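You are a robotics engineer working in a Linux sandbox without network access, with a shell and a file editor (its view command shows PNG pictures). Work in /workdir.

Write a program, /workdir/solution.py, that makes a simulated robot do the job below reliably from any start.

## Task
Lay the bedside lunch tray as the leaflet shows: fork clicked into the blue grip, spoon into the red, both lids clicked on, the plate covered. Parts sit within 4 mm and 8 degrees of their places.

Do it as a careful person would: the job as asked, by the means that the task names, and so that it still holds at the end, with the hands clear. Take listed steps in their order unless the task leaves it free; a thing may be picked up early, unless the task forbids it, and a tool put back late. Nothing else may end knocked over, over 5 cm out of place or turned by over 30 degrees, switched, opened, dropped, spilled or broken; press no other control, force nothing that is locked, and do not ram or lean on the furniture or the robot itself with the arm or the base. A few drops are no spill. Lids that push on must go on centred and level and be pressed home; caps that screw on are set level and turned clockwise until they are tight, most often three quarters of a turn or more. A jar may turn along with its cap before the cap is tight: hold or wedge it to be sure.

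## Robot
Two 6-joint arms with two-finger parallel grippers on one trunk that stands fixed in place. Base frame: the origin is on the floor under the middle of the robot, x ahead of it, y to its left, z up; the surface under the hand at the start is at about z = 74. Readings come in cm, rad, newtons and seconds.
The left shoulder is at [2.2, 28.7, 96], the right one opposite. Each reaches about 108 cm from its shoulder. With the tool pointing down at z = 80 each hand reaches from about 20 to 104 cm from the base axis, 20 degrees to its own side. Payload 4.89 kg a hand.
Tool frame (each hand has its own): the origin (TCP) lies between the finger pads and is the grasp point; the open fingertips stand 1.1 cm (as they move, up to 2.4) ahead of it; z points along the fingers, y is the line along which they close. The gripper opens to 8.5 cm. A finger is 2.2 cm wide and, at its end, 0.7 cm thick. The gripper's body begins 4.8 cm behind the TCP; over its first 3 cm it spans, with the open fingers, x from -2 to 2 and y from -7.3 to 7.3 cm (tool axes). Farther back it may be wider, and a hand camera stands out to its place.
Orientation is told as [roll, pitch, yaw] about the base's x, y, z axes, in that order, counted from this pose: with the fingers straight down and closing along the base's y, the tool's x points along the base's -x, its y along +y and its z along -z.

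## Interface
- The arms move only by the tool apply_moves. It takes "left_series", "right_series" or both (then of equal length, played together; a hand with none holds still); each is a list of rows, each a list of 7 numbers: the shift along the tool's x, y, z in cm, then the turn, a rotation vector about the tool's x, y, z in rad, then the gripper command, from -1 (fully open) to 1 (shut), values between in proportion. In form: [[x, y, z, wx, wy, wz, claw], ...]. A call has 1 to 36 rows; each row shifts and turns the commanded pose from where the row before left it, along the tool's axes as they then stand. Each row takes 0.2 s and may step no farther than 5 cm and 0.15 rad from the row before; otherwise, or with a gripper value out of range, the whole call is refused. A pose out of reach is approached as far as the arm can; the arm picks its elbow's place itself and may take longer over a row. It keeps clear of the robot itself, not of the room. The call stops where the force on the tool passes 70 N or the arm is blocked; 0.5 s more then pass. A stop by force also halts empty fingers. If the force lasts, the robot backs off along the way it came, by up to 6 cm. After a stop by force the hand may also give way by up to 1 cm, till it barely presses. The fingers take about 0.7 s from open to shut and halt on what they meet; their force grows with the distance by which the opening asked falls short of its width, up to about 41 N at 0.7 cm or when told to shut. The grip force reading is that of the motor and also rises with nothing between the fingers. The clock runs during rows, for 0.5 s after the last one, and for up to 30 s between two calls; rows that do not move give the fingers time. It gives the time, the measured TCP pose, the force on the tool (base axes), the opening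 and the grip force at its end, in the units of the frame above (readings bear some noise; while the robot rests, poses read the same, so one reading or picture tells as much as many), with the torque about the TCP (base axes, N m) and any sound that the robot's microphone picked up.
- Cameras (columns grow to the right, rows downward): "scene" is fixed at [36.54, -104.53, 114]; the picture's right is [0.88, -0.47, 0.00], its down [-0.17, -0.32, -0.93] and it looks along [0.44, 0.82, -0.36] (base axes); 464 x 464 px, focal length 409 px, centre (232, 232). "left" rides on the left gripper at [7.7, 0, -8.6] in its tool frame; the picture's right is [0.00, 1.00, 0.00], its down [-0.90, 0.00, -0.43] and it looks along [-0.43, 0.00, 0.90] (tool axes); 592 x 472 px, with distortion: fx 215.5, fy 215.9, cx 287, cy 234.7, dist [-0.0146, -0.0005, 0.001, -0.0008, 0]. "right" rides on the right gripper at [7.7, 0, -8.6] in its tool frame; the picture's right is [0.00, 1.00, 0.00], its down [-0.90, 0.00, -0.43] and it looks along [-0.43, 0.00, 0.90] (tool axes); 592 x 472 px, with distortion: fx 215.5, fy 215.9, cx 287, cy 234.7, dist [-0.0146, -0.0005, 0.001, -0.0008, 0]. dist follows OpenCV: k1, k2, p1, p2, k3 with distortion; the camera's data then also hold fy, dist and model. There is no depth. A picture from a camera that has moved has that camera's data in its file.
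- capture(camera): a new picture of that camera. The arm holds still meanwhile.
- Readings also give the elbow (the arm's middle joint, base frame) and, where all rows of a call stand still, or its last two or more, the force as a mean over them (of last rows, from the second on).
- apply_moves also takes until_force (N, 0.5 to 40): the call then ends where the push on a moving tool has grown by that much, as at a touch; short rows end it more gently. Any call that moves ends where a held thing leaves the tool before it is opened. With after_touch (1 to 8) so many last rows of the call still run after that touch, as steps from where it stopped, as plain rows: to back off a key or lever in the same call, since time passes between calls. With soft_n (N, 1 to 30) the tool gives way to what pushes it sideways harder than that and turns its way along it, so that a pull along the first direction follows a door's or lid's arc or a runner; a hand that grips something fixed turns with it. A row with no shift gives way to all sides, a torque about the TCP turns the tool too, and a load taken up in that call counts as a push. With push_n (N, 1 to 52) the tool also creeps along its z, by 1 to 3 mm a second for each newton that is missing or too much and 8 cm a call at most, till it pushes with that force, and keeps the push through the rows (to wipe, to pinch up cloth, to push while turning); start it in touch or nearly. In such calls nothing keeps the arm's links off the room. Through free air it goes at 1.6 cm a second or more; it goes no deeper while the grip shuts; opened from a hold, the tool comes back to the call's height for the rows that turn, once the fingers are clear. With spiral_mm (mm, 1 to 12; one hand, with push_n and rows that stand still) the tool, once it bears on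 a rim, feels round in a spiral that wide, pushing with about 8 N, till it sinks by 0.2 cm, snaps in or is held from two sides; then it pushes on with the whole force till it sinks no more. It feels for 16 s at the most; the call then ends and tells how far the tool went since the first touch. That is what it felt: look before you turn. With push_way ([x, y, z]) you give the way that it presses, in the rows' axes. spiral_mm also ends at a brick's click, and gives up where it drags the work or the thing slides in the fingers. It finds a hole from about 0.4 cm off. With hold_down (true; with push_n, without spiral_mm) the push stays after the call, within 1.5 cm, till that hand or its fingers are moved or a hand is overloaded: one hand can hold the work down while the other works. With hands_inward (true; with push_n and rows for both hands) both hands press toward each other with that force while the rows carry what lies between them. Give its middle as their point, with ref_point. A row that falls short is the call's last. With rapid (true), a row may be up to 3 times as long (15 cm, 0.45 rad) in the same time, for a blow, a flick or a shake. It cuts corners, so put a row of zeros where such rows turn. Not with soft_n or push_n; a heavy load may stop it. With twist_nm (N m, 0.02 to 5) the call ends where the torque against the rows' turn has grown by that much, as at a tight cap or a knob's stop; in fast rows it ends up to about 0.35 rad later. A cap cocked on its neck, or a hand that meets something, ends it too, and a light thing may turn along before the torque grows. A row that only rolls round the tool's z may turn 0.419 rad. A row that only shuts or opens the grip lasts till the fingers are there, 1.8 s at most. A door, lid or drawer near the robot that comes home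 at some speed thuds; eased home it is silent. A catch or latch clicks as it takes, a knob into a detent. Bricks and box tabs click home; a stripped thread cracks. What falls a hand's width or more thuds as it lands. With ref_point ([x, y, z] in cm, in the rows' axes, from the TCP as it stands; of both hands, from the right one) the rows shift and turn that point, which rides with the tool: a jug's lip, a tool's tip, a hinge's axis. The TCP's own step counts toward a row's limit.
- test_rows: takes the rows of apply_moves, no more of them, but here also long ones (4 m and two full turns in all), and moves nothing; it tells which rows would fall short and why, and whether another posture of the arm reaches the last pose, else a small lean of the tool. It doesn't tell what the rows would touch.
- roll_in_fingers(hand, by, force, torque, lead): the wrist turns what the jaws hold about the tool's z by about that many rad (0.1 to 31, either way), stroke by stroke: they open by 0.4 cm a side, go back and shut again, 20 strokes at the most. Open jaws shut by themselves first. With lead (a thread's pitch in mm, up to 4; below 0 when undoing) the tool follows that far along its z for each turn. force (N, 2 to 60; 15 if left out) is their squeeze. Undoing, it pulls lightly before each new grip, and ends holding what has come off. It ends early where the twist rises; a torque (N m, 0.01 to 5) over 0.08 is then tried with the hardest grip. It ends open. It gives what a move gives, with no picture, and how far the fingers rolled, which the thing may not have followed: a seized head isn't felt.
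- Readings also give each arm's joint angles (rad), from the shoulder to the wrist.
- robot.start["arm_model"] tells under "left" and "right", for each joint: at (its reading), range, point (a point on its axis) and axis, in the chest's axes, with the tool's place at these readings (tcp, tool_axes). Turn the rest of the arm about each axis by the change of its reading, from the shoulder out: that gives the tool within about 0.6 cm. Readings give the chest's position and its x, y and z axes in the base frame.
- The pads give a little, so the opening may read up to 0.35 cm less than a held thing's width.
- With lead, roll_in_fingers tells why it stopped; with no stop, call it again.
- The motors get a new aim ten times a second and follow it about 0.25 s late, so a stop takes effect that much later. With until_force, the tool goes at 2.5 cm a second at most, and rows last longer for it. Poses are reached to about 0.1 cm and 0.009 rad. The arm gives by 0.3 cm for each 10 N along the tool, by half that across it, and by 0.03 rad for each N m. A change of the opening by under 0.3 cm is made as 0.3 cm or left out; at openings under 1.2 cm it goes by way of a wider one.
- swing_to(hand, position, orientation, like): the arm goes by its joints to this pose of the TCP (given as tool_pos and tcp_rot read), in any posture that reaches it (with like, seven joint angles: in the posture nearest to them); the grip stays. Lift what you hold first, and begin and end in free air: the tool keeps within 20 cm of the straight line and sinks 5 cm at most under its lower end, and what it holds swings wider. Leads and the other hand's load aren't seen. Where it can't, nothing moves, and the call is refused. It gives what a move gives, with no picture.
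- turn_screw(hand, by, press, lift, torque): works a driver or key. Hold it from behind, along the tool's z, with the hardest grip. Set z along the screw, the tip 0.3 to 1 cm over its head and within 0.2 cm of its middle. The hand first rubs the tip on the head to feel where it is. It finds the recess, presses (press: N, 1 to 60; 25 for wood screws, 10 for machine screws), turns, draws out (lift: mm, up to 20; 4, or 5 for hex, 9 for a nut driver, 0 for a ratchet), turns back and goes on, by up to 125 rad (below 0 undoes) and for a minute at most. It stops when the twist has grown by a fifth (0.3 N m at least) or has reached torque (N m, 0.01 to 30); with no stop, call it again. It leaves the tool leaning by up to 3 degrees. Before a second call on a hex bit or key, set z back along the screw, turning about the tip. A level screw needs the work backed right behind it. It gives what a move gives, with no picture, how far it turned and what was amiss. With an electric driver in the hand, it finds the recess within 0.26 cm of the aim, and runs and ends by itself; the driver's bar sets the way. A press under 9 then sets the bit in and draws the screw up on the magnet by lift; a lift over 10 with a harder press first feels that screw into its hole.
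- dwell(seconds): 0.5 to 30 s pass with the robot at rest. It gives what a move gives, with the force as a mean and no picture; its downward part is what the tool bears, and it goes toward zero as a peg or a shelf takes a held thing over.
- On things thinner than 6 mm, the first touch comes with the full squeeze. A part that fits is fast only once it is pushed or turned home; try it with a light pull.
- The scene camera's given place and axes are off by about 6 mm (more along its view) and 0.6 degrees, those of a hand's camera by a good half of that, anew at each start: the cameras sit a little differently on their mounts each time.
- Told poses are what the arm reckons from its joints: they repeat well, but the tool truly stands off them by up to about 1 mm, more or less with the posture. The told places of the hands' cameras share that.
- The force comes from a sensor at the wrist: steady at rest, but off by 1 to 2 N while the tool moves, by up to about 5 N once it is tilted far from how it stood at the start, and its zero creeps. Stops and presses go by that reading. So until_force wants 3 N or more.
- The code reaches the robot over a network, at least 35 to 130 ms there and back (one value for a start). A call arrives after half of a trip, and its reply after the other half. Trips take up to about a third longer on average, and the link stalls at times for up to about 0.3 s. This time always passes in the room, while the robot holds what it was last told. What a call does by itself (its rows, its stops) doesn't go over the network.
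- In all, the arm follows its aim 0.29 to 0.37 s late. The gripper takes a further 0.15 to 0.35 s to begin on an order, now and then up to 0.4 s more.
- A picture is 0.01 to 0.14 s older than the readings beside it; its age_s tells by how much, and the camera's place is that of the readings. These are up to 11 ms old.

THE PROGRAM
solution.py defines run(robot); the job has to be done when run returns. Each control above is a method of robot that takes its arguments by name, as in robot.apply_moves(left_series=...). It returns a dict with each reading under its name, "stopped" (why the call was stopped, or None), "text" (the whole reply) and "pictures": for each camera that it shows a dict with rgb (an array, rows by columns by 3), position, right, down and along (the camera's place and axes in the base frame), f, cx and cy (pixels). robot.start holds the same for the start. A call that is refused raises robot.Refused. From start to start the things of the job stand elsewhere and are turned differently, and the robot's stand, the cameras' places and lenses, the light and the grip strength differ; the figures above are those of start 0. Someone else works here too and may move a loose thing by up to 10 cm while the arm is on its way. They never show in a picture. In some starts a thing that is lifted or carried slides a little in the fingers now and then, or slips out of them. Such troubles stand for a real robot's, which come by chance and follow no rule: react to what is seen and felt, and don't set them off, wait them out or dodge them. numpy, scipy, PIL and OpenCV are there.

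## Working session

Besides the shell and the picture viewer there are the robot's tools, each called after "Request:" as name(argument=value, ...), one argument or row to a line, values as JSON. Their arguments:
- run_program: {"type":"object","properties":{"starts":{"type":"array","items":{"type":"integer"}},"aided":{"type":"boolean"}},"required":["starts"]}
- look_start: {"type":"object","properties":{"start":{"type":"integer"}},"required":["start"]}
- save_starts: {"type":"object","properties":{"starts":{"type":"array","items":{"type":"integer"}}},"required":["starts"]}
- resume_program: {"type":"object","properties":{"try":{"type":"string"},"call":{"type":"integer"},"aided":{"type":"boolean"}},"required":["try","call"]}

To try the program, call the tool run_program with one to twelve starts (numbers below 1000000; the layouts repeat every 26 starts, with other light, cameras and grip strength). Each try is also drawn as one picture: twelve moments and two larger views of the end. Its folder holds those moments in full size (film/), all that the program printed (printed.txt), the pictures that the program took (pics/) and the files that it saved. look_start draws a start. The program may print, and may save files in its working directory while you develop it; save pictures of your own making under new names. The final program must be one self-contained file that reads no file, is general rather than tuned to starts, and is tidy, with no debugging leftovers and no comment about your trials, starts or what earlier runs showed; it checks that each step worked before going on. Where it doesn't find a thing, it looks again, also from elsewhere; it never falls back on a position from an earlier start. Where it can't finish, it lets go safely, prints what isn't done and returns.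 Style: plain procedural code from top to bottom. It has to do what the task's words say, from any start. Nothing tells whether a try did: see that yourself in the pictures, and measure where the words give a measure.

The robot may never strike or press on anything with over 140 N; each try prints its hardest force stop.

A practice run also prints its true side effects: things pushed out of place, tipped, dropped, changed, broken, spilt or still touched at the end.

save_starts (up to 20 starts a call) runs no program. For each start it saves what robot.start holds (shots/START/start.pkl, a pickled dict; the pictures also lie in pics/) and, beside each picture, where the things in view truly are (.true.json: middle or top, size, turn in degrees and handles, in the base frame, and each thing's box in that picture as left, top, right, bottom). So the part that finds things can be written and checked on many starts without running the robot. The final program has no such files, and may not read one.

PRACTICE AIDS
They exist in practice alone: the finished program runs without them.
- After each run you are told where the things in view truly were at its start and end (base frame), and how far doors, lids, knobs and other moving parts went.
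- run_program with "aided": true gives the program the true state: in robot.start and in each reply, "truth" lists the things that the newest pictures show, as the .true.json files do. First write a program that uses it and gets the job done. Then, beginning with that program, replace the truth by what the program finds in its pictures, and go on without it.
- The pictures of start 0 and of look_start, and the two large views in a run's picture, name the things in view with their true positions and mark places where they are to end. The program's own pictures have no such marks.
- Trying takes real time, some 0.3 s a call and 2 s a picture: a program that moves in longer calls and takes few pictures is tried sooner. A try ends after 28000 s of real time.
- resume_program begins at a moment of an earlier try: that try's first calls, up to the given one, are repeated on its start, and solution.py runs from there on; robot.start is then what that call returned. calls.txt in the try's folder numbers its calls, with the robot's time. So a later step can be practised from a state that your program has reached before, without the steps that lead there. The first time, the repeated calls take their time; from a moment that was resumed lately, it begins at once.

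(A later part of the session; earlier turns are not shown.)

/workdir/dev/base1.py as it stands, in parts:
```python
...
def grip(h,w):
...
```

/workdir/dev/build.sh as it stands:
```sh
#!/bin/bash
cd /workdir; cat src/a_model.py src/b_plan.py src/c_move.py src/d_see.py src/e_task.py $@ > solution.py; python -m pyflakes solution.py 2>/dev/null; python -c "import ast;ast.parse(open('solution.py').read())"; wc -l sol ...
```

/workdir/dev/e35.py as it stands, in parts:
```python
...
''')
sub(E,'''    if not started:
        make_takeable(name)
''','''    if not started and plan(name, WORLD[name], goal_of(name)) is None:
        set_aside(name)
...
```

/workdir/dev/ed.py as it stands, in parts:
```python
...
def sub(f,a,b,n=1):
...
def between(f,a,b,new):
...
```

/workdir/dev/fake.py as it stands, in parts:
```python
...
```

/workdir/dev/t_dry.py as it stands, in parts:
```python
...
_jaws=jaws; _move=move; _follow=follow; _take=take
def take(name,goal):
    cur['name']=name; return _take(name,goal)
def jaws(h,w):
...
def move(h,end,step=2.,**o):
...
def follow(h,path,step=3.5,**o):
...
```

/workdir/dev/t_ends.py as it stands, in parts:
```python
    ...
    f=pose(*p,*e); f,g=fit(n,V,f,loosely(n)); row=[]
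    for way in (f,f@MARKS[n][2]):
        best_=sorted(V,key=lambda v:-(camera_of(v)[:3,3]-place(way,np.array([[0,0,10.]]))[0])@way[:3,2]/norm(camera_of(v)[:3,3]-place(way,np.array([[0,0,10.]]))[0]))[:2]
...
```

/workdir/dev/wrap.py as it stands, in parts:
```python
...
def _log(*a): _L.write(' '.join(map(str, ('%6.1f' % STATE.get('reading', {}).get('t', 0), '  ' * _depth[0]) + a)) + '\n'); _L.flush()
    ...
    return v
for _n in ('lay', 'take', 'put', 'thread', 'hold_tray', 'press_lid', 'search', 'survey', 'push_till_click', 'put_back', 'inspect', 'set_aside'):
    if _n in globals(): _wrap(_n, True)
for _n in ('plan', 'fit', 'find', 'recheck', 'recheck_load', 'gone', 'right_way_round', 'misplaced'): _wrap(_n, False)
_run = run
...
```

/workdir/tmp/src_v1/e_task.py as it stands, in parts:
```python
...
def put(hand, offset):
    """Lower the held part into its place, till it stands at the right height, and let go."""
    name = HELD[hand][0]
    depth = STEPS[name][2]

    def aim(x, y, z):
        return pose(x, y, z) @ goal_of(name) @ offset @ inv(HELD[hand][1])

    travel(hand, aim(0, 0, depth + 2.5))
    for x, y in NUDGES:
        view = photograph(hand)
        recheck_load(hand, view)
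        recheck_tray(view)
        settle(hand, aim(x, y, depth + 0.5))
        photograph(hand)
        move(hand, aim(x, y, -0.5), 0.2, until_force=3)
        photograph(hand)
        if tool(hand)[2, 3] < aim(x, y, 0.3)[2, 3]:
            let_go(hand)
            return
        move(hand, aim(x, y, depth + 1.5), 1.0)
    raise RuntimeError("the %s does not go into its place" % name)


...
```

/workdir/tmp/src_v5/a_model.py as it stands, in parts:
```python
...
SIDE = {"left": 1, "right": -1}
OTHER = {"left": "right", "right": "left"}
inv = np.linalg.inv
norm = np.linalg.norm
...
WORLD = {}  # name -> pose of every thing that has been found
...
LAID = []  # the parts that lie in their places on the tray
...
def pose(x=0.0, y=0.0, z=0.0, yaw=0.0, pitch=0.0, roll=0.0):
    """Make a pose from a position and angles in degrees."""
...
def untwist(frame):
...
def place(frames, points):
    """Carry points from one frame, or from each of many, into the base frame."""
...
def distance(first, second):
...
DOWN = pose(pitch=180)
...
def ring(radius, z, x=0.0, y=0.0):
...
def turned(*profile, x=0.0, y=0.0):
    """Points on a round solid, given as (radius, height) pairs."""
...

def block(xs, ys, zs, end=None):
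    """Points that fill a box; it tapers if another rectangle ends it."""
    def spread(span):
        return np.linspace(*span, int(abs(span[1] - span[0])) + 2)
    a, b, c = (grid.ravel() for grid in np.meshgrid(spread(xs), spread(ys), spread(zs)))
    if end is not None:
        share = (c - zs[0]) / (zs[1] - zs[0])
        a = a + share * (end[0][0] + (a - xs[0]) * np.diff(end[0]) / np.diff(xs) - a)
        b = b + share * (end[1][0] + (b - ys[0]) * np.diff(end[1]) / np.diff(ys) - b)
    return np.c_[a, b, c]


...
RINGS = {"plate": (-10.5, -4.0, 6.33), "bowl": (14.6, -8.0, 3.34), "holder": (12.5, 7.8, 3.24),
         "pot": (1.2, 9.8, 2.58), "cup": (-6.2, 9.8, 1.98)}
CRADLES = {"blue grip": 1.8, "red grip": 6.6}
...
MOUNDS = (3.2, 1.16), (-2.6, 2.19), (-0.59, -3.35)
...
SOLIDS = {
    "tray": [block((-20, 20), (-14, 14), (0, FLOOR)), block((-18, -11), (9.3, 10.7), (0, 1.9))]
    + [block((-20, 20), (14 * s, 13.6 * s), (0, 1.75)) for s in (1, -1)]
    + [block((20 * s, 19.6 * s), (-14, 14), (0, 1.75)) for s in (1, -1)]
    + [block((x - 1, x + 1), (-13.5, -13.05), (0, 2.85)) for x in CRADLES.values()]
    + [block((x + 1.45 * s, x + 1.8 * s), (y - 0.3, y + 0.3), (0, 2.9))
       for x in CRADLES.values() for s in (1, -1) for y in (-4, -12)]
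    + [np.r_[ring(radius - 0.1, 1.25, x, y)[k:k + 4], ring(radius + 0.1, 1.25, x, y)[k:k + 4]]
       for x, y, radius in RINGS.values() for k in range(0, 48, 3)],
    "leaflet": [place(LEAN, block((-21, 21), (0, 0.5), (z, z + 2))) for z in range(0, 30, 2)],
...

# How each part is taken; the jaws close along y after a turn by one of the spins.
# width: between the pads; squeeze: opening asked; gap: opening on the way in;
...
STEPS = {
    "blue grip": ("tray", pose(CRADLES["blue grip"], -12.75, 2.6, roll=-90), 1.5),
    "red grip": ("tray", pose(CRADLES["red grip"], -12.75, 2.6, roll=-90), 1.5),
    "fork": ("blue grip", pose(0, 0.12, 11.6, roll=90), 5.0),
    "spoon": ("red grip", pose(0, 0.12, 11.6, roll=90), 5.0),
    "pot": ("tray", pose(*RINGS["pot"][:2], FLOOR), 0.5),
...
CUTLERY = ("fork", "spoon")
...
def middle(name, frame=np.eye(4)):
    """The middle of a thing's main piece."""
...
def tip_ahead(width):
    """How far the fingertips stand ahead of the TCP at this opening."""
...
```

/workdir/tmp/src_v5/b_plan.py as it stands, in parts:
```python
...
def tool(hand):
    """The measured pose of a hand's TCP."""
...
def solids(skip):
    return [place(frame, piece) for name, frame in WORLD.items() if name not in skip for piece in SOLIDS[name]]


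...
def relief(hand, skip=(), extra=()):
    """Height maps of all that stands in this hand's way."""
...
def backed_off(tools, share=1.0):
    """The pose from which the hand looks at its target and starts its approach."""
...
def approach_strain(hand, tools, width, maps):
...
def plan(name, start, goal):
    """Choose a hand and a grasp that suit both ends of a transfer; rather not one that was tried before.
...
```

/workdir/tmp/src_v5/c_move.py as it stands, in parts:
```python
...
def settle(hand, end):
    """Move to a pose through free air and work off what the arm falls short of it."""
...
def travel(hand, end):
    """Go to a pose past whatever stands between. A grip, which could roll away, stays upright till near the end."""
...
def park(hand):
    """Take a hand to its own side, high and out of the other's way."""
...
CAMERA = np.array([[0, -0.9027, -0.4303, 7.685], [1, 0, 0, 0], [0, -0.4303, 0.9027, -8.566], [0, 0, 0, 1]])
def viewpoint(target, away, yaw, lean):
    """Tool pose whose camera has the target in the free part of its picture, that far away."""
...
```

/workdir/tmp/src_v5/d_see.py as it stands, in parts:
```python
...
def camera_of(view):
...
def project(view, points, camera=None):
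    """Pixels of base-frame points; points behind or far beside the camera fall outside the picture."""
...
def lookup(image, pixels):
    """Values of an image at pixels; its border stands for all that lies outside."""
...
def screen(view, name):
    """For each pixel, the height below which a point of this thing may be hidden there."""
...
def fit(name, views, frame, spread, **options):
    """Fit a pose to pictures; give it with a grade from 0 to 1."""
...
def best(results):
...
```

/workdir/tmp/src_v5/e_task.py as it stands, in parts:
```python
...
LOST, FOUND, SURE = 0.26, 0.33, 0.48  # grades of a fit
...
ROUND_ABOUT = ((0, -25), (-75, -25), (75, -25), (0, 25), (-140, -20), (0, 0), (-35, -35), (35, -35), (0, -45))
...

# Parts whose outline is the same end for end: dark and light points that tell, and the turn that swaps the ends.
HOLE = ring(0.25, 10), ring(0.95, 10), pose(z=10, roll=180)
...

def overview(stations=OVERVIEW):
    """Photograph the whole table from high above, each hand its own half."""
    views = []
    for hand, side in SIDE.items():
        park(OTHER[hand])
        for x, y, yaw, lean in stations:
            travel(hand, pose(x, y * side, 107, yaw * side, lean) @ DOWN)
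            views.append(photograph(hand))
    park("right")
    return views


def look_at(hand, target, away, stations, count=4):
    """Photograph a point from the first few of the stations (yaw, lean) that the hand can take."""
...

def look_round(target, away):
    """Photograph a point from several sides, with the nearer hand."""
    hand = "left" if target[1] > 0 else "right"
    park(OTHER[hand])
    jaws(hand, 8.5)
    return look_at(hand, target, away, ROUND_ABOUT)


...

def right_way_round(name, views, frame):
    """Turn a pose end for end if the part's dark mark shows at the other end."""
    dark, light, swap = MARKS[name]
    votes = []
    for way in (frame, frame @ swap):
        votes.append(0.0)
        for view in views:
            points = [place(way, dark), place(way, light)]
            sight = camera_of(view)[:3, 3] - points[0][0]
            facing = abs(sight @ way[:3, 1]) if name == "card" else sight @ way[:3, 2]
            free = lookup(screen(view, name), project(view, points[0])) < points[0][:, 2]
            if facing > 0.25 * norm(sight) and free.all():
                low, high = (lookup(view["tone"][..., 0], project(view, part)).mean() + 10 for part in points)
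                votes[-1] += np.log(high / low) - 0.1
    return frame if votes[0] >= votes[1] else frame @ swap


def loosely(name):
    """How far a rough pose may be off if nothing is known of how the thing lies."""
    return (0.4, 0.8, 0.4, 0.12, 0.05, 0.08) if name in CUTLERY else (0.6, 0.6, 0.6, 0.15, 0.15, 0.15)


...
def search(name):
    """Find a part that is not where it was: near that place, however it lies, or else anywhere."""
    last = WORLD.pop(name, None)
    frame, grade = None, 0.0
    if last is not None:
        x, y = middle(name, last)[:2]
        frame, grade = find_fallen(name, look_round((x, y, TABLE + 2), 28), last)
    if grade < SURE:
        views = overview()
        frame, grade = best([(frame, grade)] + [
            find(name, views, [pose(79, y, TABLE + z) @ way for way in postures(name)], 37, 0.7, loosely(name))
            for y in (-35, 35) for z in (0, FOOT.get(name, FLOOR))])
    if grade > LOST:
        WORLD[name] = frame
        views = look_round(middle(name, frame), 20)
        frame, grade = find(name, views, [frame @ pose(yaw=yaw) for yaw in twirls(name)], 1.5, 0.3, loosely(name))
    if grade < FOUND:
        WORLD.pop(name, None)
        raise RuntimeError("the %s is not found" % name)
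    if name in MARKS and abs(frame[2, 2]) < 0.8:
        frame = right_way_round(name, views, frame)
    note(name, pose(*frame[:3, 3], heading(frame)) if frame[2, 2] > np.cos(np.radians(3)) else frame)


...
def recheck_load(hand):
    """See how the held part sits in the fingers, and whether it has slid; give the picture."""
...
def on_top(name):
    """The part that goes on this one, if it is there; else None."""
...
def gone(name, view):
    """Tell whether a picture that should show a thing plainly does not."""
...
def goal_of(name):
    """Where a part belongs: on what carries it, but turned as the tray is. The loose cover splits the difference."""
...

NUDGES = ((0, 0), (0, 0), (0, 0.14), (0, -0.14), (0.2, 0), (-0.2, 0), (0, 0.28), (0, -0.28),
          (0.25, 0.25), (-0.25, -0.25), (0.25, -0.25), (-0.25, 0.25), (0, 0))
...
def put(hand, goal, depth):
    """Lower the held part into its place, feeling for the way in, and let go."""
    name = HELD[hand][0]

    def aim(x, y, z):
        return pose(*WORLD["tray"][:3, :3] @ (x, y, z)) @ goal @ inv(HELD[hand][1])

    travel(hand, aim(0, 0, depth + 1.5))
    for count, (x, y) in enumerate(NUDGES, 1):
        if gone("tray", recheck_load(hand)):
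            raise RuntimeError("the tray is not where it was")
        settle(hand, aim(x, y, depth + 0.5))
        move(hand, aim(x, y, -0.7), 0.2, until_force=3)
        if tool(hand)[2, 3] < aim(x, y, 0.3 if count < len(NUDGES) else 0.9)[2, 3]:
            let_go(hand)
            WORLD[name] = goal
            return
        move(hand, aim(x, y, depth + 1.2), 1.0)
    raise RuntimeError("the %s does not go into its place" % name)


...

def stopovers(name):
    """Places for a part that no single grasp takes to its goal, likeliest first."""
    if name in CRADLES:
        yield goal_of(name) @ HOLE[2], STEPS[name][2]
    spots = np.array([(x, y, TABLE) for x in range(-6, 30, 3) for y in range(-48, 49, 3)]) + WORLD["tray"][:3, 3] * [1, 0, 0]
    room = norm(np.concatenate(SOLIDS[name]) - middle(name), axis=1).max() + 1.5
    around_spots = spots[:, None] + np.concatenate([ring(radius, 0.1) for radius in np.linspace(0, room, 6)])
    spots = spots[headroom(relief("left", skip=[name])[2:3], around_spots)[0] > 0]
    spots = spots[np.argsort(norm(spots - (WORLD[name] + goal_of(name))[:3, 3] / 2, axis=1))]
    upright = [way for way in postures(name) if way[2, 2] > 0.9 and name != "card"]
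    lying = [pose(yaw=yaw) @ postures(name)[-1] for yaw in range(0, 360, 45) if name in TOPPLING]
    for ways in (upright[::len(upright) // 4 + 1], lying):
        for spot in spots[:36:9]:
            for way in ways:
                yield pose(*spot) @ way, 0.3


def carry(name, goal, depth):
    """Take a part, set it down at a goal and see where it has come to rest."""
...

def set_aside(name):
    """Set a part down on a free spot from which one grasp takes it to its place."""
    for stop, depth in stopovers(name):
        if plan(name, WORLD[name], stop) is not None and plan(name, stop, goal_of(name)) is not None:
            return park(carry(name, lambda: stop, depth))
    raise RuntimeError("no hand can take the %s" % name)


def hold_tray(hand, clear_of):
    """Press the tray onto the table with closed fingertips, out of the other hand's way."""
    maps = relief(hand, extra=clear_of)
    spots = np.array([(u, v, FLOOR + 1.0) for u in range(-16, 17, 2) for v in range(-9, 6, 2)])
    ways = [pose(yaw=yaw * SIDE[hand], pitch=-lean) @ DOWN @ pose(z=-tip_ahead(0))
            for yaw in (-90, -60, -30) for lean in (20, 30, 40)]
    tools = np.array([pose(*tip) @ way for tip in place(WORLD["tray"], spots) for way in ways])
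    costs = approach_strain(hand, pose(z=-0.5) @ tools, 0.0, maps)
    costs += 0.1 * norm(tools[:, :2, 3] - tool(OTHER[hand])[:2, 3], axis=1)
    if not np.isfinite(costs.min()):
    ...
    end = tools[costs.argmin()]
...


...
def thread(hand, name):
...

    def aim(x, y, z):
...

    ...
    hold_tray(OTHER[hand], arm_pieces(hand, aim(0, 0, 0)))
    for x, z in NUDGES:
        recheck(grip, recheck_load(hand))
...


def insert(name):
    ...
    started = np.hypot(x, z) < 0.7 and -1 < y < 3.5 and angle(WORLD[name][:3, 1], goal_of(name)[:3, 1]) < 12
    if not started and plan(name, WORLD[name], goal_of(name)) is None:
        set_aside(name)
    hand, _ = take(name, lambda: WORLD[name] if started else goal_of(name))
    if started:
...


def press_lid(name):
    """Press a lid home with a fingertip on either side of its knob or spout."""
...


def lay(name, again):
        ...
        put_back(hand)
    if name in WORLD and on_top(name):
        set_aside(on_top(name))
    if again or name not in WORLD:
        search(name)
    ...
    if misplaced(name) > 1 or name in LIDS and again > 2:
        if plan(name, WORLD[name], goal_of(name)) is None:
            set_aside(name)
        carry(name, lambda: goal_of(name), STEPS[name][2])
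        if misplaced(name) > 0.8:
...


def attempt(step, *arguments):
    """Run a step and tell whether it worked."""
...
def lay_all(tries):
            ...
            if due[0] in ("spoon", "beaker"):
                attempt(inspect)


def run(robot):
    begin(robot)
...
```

View /workdir/tmp/a.png

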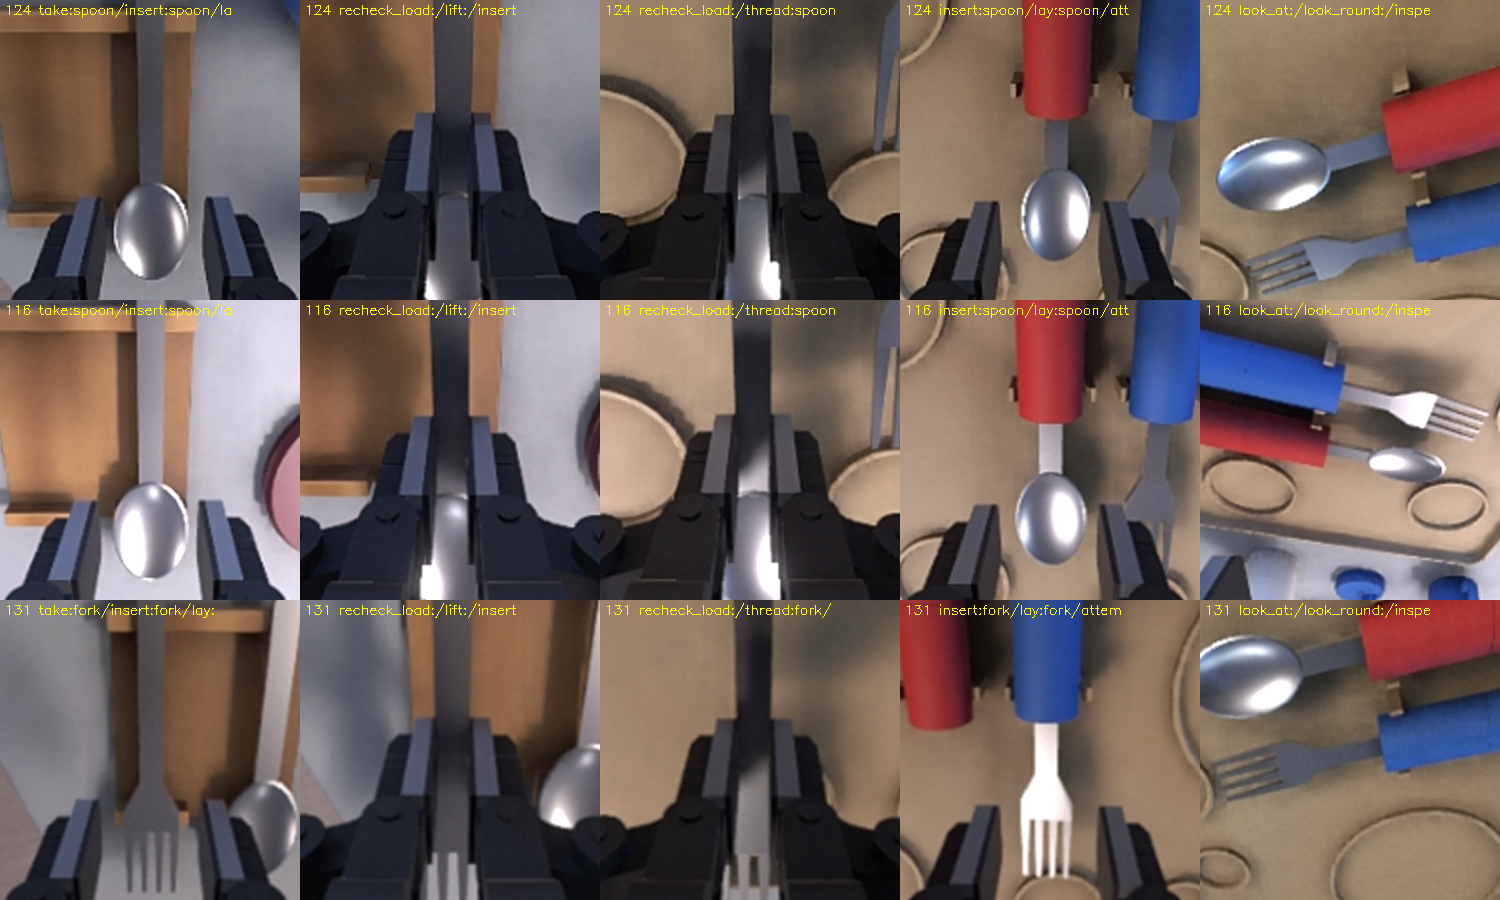

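```bash
cd /workdir/dev; cat ed.py; cat > e1.py <<'E'
from ed import *
# hollow plate
sub(A,'''def block(xs''','''def hoop(radius, z, x=0.0, y=0.0):
    """A thin round wall as convex pieces."""
    return [np.r_[ring(radius - 0.1, z, x, y)[k:k + 4], ring(radius + 0.1, z, x, y)[k:k + 4]] for k in range(0, 48, 3)]


def block(xs''')
sub(A,'''    + [np.r_[ring(radius - 0.1, 1.25, x, y)[k:k + 4], ring(radius + 0.1, 1.25, x, y)[k:k + 4]]
       for x, y, radius in RINGS.values() for k in range(0, 48, 3)],''','''    + [piece for x, y, radius in RINGS.values() for piece in hoop(radius, 1.25, x, y)],''')
sub(A,'''# How each part is taken;''','''# What is in the way of a hand that reaches into the plate.
HOLLOW = {"plate": [ring(8.0, 0.9)] + hoop(7.9, 3.17) + hoop(8.15, 3.17)
          + [ring(radius, z, x, y) for radius, z in ((2.4, 1.8), (1.9, 2.4), (1.3, 2.75)) for x, y in MOUNDS]}

# How each part is taken;''')
sub(B,'''    return [place(frame, piece) for name, frame in WORLD.items() if name not in skip for piece in SOLIDS[name]]''',
'''    return [place(frame, piece) for name, frame in WORLD.items() if name not in skip
            for piece in HOLLOW.get(name, SOLIDS[name])]''')
# which way round
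between(E,'# Parts whose outline is the same end for end','def overview','''# Parts whose outline is the same end for end: where a dark mark shows, and the turn that swaps the ends.
BORE = turned((0.1, 10), (0.3, 10), (0.5, 10), (0.9, 10)), pose(z=10, roll=180)
MARKS = {"blue grip": BORE, "red grip": BORE,
         "card": (np.concatenate([np.linspace((-2.3, 0, z), (2.3, 0, z), 60) for z in (3.7, 3.9, 4.1)]), pose(z=5, pitch=180))}


''')
sub(E,'HOLE[2]','BORE[1]')
sub(E,'''def look_round(target, away):
    """Photograph a point from several sides, with the nearer hand."""''','''def look_round(target, away, stations=ROUND_ABOUT, count=4):
    """Photograph a point from several sides, with the nearer hand."""''')
sub(E,'''    return look_at(hand, target, away, ROUND_ABOUT)
''','''    return look_at(hand, target, away, stations, count)


def look_against(frame):
    """Photograph the origin of a frame from as near to its z axis as the hand gets."""
    target, side = frame[:3, 3], 1 if frame[1, 3] > 0 else -1
    stations = [(yaw, lean) for yaw in range(-180, 180, 30) for lean in (-45, -30, 30, 45)]
    stations.sort(key=lambda way: -(viewpoint(target, 18, way[0] * side, way[1]) @ CAMERA)[:3, 3] @ frame[:3, 2])
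    return look_round(target, 18, stations, 2)
''')
between(E,'def right_way_round','def loosely','''def right_way_round(name, views, frame):
    """Turn a pose end for end if the part's dark mark shows at the other end."""
    mark, swap = MARKS[name]
    votes = []
    for way in (frame, frame @ swap):
        points, shades = place(way, mark), []
        for view in views if name == "card" else look_against(way @ pose(z=10)):
            sight = (inv(way) @ camera_of(view))[:3, 3] - mark.mean(0)
            pixels = project(view, points)
            if ((abs(sight[1]) if name == "card" else sight[2]) > 0.4 * norm(sight)
                    and (lookup(screen(view, name), pixels) < points[:, 2]).all()):
                dark, light = np.percentile(lookup(view["tone"][..., 0], pixels), (8, 85)) + 10
                shades.append(np.log(light / dark))
        votes.append(np.mean(shades or [0.3]))
    return frame if votes[0] >= votes[1] else frame @ swap


''')
sub(E,'''    if name in MARKS and abs(frame[2, 2]) < 0.8:
        frame = right_way_round(name, views, frame)
''','''    if name in MARKS and abs(frame[2, 2]) < 0.8:
        WORLD[name] = frame
        frame = right_way_round(name, views, frame)
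''')
# put
between(E,'NUDGES = (','def take','''NUDGES = np.array([(0, 0), (0, 0), (0.1, 0), (-0.1, 0), (0, 0.14), (0, -0.14), (0.2, 0), (-0.2, 0),
                   (0.1, 0.14), (-0.1, -0.14), (0.1, -0.14), (-0.1, 0.14), (0, 0.28), (0, -0.28),
                   (0.25, 0.25), (-0.25, -0.25), (0.25, -0.25), (-0.25, 0.25)])


''')
between(E,'    for count, (x, y) in enumerate(NUDGES, 1):','        settle(hand, aim(x, y, depth + 0.5))','''    for x, y in NUDGES:
        view = recheck_load(hand)
        if gone("tray", view):
            raise RuntimeError("the tray is not where it was")
        if name == "card":  # its slot is so narrow that both have to be measured in one picture
            seen, _ = fit("tray", [view], WORLD["tray"], (0.2, 0.2, 0, 0, 0, 0.004), pivot=goal)
            x, y = (x, y) + (seen @ inv(WORLD["tray"]) @ goal - goal)[:3, 3] @ WORLD["tray"][:3, :2]
''')
sub(E,'aim(x, y, 0.3 if count < len(NUDGES) else 0.9)','aim(x, y, 0.3)')
sub(E,'    for x, z in NUDGES:','    for x, z in NUDGES[:14]:')
# neighbours in the way
sub(E,'''def stopovers(name):
    """Places for a part that no single grasp takes to its goal, likeliest first."""''','''def stopovers(name, clear_of):
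    """Places for a part to wait in, likeliest first and away from some other parts."""''')
sub(E,'''    spots = spots[np.argsort(''','''    for other in clear_of:
        spots = spots[norm(spots - middle(other, WORLD[other]), axis=1) > room + 12]
    spots = spots[np.argsort(''')
between(E,'def set_aside','def hold_tray','''def set_aside(name, clear_of=()):
    """Set a part down on a free spot from which one grasp takes it to its place; tell whether there was a way."""
    for stop, depth in stopovers(name, clear_of):
        if plan(name, WORLD[name], stop) and (clear_of or plan(name, stop, goal_of(name))):
            park(carry(name, lambda: stop, depth))
            return True
    return False


def make_way(name):
    """If no single grasp takes a part to its place, move a neighbour that is in the way, or the part itself."""
    if plan(name, WORLD[name], goal_of(name)):
        return
    neighbours = WORLD.keys() & STEPS.keys() - {name, *LAID}
    for other in sorted(neighbours, key=lambda part: distance(WORLD[part], WORLD[name]))[:3]:
        frame = WORLD.pop(other)
        helps = plan(name, WORLD[name], goal_of(name)) or plan(name, WORLD[name], pose(z=10) @ WORLD[name])
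        WORLD[other] = frame
        if helps and not plan(name, WORLD[name], pose(z=10) @ WORLD[name]) and set_aside(other, [name]):
            return make_way(name)
    if not set_aside(name):
        raise RuntimeError("no hand can take the %s" % name)


''')
sub(E,'''    if not started and plan(name, WORLD[name], goal_of(name)) is None:
        set_aside(name)
''','''    if not started:
        make_way(name)
''')
sub(E,'''        if plan(name, WORLD[name], goal_of(name)) is None:
            set_aside(name)
        carry(''','''        make_way(name)
        carry(''')
sub(E,'''    if name in WORLD and on_top(name):
        set_aside(on_top(name))
''','''    if name in WORLD and on_top(name) and not set_aside(on_top(name)):
        raise RuntimeError("the %s cannot be taken off" % on_top(name))
''')
sub(E,'def press_lid','''def rolled(name, views):
    """Measure by how many degrees a piece of cutlery is rolled about the axis of its grip."""
    axis = pose(*middle(name))
    frame, grade = best(fit(name, views, goal_of(name) @ axis @ pose(pitch=turn) @ inv(axis), (0.1, 0.2, 0, 0, 0.15, 0.02))
                        for turn in range(0, 360, 30))
    if grade < FOUND:
        raise RuntimeError("the %s is not seen in its grip" % name)
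    return np.degrees(untwist(inv(goal_of(name)) @ frame)[4])


def roll_grip(name, turn):
    """Roll a grip in its cradle, stroke by stroke, and the cutlery with it."""
    strokes = int(abs(turn) / 37) + 1
    axis, width = goal_of(name) @ pose(0, -6.4, 0.12), 3.4
    choices = []
    for hand in SIDE:
        maps = relief(hand, skip=[name, STEPS[name][0]])
        for yaw in (90, -90):
            tools = np.array([axis @ pose(pitch=share * turn / strokes) @ pose(yaw=yaw) @ DOWN
                              @ pose(z=0.6 - tip_ahead(width)) for share in (-0.5, 0, 0.5)])
            choices.append((approach_strain(hand, tools, width, maps).sum(), hand, tools))
    cost, hand, tools = min(choices, key=lambda choice: choice[0])
    if not np.isfinite(cost):
        raise RuntimeError("no hand can turn the %s" % name)
    park(OTHER[hand])
    jaws(hand, width)
    travel(hand, backed_off(tools[1]))
    settle(hand, pose(z=2.5) @ tools[1])
    move(hand, tools[1], 0.5, until_force=4)
    for _ in range(strokes):
        settle(hand, tools[0])
        jaws(hand, 0.0)
        follow(hand, [tool(hand), *pose(z=0.4) @ tools], 0.5)
        move(hand, pose(z=-0.2) @ tools[2], 0.2, until_force=3)
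        jaws(hand, width)
    move(hand, tools[1])
    move(hand, backed_off(tools[1]))
    park(hand)


def level_cutlery():
    """See that fork and spoon lie level and the right way up, and make them if they do not."""
    for _ in range(5):
        views = look_round((goal_of("fork") + goal_of("spoon"))[:3, 3] / 2, 20)
        rolls = {name: rolled(name, views) for name in CUTLERY if name in LAID}
        name = max(rolls, key=lambda part: abs(rolls[part]))
        if abs(rolls[name]) < 4:
            return
        for hand in SIDE:
            park(hand)
        roll_grip(name, -rolls[name])
    raise RuntimeError("the cutlery does not lie level")


def press_lid''')
sub(E,'''                attempt(inspect)
''','''                attempt(inspect)
            if due[0] == "spoon":
                attempt(level_cutlery)
''')
E
python e1.py; sed -i "s/'inspect', 'set_aside')/'inspect', 'set_aside', 'level_cutlery', 'roll_grip', 'make_way')/; s/'right_way_round', 'misplaced')/'right_way_round', 'misplaced', 'rolled')/" wrap.py; ./build.sh dev/wrap.py; sed -i 's/MARKS\[n\]\[2\]/MARKS[n][1]/' t_ends.py; cat t_dry.py | head -60; head -5 ../runs/024_start128/calls.txt; grep -nE "> lay \((pot|fork|spoon|card|cup|red grip|blue grip), [01]" ../runs/024_start12[678]/log.txt | cut -c1-90
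```

```text
A,B,C,D,E=['/workdir/src/%s.py'%n for n in('a_model','b_plan','c_move','d_see','e_task')]
def sub(f,a,b,n=1):
    s=open(f).read(); assert a in s,(f,a); open(f,'w').write(s.replace(a,b,n))
def between(f,a,b,new):
    s=open(f).read(); i=s.index(a); j=s.index(b,i+1) if b else len(s); open(f,'w').write(s[:i]+new+s[j:])
1680 solution.py
"""dry run with perfect sight: planning only"""
exec(open('lib.py').read())
import fake
from layouts import truth
note_=[]; cur={}
def survey():
    s=STATE['robot'].s; park('left'); park('right')
    fs=glob.glob(f'/workdir/runs/019_start{s}/snap_001_survey.pkl')
    W=tw.layout(fs[0].rsplit('/',1)[0])[0] if fs else tw.world_of(truth(s))
    if 'leaflet' not in W: W['leaflet']=pose(W['tray'][0,3]+31,W['tray'][1,3],74,-90)
    WORLD.update(W); cur['miss']=[n for n in STEPS if n not in W]
photograph=lambda h:None; recheck=lambda n,v:0; recheck_load=lambda h:None; gone=lambda n,v:False; watch=lambda v,t:False; inspect=lambda:None
def search(n):
    if n not in WORLD: raise RuntimeError('unseen')
push_till_click=lambda *a:True
_jaws=jaws; _move=move; _follow=follow; _take=take
def take(name,goal):
    cur['name']=name; return _take(name,goal)
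def jaws(h,w):
    n=cur.get('name'); fr=sys._getframe(1)
    if fr.f_code.co_name=='take' and w==GRASPS[n]['squeeze']: w=GRASPS[n]['width']
    _jaws(h,w)
def move(h,end,step=2.,**o):
    fn=sys._getframe(1).f_code.co_name
    if fn=='put' and o: end=pose(z=.7)@end
    r=_move(h,end,step,**o)
    return 'touch' if fn=='hold_tray' and o else r
def follow(h,path,step=3.5,**o):
    if len(path)>2 and h in HELD:
        n,it=HELD[h]; z=place(path@it,np.concatenate(SOLIDS[n]))[...,2].min(1)-74; d=norm(np.diff(path[:,:3,3],axis=0),axis=1)
        note_.append('%s%s %s%.0f/%.1f/%.0f'%(n[:2],n.split()[-1][0]*(' ' in n),h[0],d.sum(),(z[1:]@d)/d.sum(),z.max()))
    return _follow(h,path,step,**o)
fake.Fake.Refused=KeyError
if __name__=='__main__':
  for s in map(int,sys.argv[1:]):
    f=fake.Fake(s); f.r.update(left_grip_force=9,right_grip_force=9); f.start=f.r; note_.clear(); t=time.time(); msgs=[]; print0=print
    globals()['print']=lambda *a,**k:msgs.append(a[0].split(': ')[-1])
    run(f); del globals()['print']
    print(s,' '.join(note_),cur['miss'],set(msgs)-{'the tray is laid','unseen'},f.calls,f.rows,round(time.time()-t),flush=True)
1 2.5 s apply_moves
2 4.4 s apply_moves
3 4.5 s capture
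4 6.6 s apply_moves
5 6.6 s capture
../runs/024_start126/log.txt:87: 101.2  > lay (blue grip, 0)
../runs/024_start126/log.txt:131: 135.8  > lay (blue grip, 1)
../runs/024_start126/log.txt:218: 245.3  > lay (red grip, 0)
../runs/024_start126/log.txt:260: 276.8  > lay (red grip, 1)
../runs/024_start126/log.txt:355: 385.8  > lay (fork, 0)
../runs/024_start126/log.txt:573: 503.8  > lay (fork, 1)
../runs/024_start126/log.txt:1991:1626.9  > lay (spoon, 0)
../runs/024_start126/log.txt:2207:1752.3  > lay (spoon, 1)
../runs/024_start126/log.txt:3792:2974.0  > lay (pot, 0)
../runs/024_start126/log.txt:3965:3084.9  > lay (pot, 1)
../runs/024_start126/log.txt:4172:3248.9  > lay (cup, 0)
../runs/024_start126/log.txt:4229:3290.4  > lay (card, 0)
../runs/024_start127/log.txt:87: 102.6  > lay (blue grip, 0)
../runs/024_start127/log.txt:139: 151.8  > lay (red grip, 0)
../runs/024_start127/log.txt:192: 196.2  > lay (fork, 0)
../runs/024_start127/log.txt:235: 225.6  > lay (fork, 1)
../runs/024_start127/log.txt:560: 779.1  > lay (spoon, 0)
../runs/024_start127/log.txt:600: 802.4  > lay (spoon, 1)
../runs/024_start127/log.txt:928:1418.0  > lay (pot, 0)
../runs/024_start127/log.txt:983:1454.7  > lay (cup, 0)
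../runs/024_start127/log.txt:1025:1485.5  > lay (cup, 1)
../runs/024_start127/log.txt:1615:2118.1  > lay (card, 0)
../runs/024_start128/log.txt:87: 100.1  > lay (blue grip, 0)
../runs/024_start128/log.txt:142: 150.5  > lay (red grip, 0)
../runs/024_start128/log.txt:184: 180.6  > lay (red grip, 1)
../runs/024_start128/log.txt:323: 319.1  > lay (fork, 0)
../runs/024_start128/log.txt:421: 392.9  > lay (spoon, 0)
../runs/024_start128/log.txt:465: 427.6  > lay (spoon, 1)
../runs/024_start128/log.txt:708: 665.3  > lay (pot, 0)
../runs/024_start128/log.txt:748: 693.0  > lay (pot, 1)
../runs/024_start128/log.txt:949: 922.3  > lay (cup, 0)
../runs/024_start128/log.txt:991: 946.3  > lay (cup, 1)
../runs/024_start128/log.txt:1095:1066.7  > lay (card, 0)
```

```bash
cd /workdir/dev; cat > e2.py <<'E'
from ed import *
between(E,'def make_way','def hold_tray','''def make_way(name):
    """If no single grasp takes a part to its place, set it aside, or else a loose neighbour that hems it in."""
    if plan(name, WORLD[name], goal_of(name)) or set_aside(name):
        return
    points = {part: place(WORLD[part], np.concatenate(SOLIDS[part])[::3]) for part in WORLD.keys() & STEPS.keys() - {*LAID}}
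    gaps = sorted((norm(points[part][:, None] - points[name], axis=2).min(), part) for part in points if part != name)
    if not any(gap < 7 and set_aside(part, [name]) for gap, part in gaps):
        raise RuntimeError("no hand can take the %s" % name)
    make_way(name)


''')
E
python e2.py; ls; grep -l -i resum *.py; ls ../runs | grep -vE "^0(19|2)"; cat ../runs/024_start128/calls.txt | sed -n '320,335p'
```

```text
ba.py
base0.py
base1.py
build.sh
carve.py
carve2.py
carve3.py
cases.py
colstat.py
e1.py
e2.py
e30.py
e31.py
e32.py
e33.py
e34.py
e35.py
ed.py
fake.py
fit0.py
fit1.py
fitfing.py
geo.py
inj.py
judge.py
layouts.py
lib.py
meas.py
mk_search.py
ortho.py
ortho2.py
plantest.py
pr.sh
t_c1.py
t_c2.py
t_c3.py
t_c4.py
t_c5.py
t_cal.py
t_cal2.py
t_cal3.py
t_cal4.py
t_cal5.py
t_cardv.py
t_cf.py
t_col.py
t_cover.py
t_dry.py
t_ends.py
t_err.py
t_find.py
t_flip.py
t_gone.py
t_gr4.py
t_grade.py
t_grade2.py
t_grade3.py
t_insp.py
t_ld.py
t_ld2.py
t_ld3.py
t_ld4.py
t_ld5.py
t_ld6.py
t_ld7.py
t_ldall.py
t_leaf.py
t_list.py
t_mem.py
t_moved.py
t_moved2.py
t_nat.py
t_near.py
t_nudge.py
t_old.py
t_pics.py
t_pl2.py
t_plan1.py
t_prof.py
t_put.py
t_putloc.py
t_rel.py
t_rest.py
t_rim.py
t_roll.py
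t_search.py
t_sh.py
t_show.py
t_slide.py
t_surv.py
t_tray.py
t_tray2.py
t_x.py
t_yaw.py
t_zoom.py
tw.py
view.py
wrap.py
002_start1
004_start0
005_start12
006_start12
007_start12
008_start12
009_start12
010_start12
011_start12
012_start12
013_start12
014_start12
015_start12
016_start12
017_start12
018_start12
320 637.2 s apply_moves
321 638.4 s apply_moves
322 640.3 s apply_moves
323 640.3 s capture
324 644.5 s apply_moves
325 647.2 s apply_moves
326 649.4 s apply_moves
327 649.4 s capture
328 652.5 s apply_moves
329 652.6 s capture
330 657.9 s apply_moves
331 658.0 s capture
332 665.3 s apply_moves
333 665.4 s capture
334 671.3 s apply_moves
335 676.0 s apply_moves
```

```bash
cd /workdir/dev; cat > hook1.py <<'E'
_INJECT = {"blue grip": 0.6, "red grip": 0.6, "fork": 0.3, "spoon": 0.5}
_lay_all = lay_all; _level = level_cutlery
def lay_all(tries):
    for n in STEPS:
        if n not in ("blue grip", "red grip", "fork", "spoon", "card"): tries[n] = 8
        elif tries[n] == 0 and n not in LAID: tries[n] = 0
    _lay_all(tries)
def level_cutlery():
    import random
    _level()
    n = random.choice(CUTLERY); a = random.choice((180, 180, 12, -12))
    _log('INJECT roll', n, a)
    for hand in SIDE: park(hand)
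    roll_grip(n, a)
    _level()
E
./build.sh dev/hook1.py dev/wrap.py; timeout 500 python t_dry.py 0 2 2>&1 | tail -3
```

```text
1691 solution.py
  File "SRC", line 918, in fit
  File "SRC", line 701, in screen
TypeError: 'NoneType' object is not subscriptable
```

```bash
cd /workdir/dev; python - <<'E'
s=open('t_dry.py').read()
s=s.replace("push_till_click=lambda *a:True","push_till_click=lambda *a:True; fit=lambda n,v,f,*a,**k:(f,1)\ndef level_cutlery():\n    for n,a in (('fork',180),('spoon',-10)):\n        for h in SIDE: park(h)\n        roll_grip(n,a)")
open('t_dry.py','w').write(s)
E
timeout 550 python t_dry.py 0 2 5 9 2>&1 | tail -8
```

```text
0 blg r57/3.7/6 reg r56/5.0/7 fo r50/5.2/6 sp r45/4.8/6 po r46/5.1/7 cu l22/3.9/4 ca l18/3.7/4 pl r21/3.8/4 co l42/4.4/6 bo r36/3.8/5 bol r61/4.4/8 ho r17/3.6/4 be r39/4.1/8 spl r25/8.7/13 [] {'no hand can turn the fork'} 230 1691 18
2 blg l62/3.1/6 reg l52/3.1/6 fo r50/4.8/6 sp r54/5.2/7 po r49/3.8/5 cu r32/3.6/4 ca l47/3.7/4 pl l37/4.8/6 co l52/5.2/6 bo r37/4.2/6 bol r59/6.2/8 ho r50/6.6/8 be r57/6.3/8 spl r45/8.7/13 [] set() 278 2145 19
5 blg r59/4.2/6 reg r62/4.8/7 fo r52/5.2/7 sp r49/4.6/6 po r13/3.8/5 cu l22/3.8/4 ca l15/4.0/4 pl l24/3.6/4 co l40/4.4/6 bo r29/3.7/4 bol r40/4.8/8 ho r20/3.5/4 be r36/4.3/8 spl r31/7.6/13 [] set() 274 1874 19
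9 blg l60/4.4/6 reg l65/3.9/7 fo r47/5.0/6 sp r41/4.2/6 po r31/3.5/5 cu r43/4.7/6 ca l17/4.0/4 pl l16/3.4/4 co l41/4.5/6 bo r27/3.2/4 bol r33/4.8/8 ho r40/2.8/4 be r28/4.9/8 spl r50/6.0/13 [] {'no hand can turn the fork'} 231 1668 22
```

```bash
cd /workdir/dev; python - <<'E'
from ed import *
sub(E,"relief(hand, skip=[name, STEPS[name][0]])","relief(hand, skip=[*CUTLERY, *CRADLES])")
E
timeout 550 python t_dry.py 0 9 1 3 4 6 7 8 10 11 12 2>&1 | sed -E 's/^([0-9]+).*(\[.*)/\1 \2/'
```

```text
0 [] set() 273 1905 21
9 [] set() 274 1898 22
1 [] set() 276 1915 22
3 [] set() 276 1922 21
4 [] set() 276 1908 21
6 [] set() 275 1934 21
7 [] set() 273 1886 21
8 [] set() 273 1900 22
10 [] set() 275 1883 20
11 [] set() 275 1935 21
12 [] set() 275 1927 24
```

```bash
cd /workdir/dev; ./build.sh dev/hook1.py dev/wrap.py
```

```text
1691 solution.py
```

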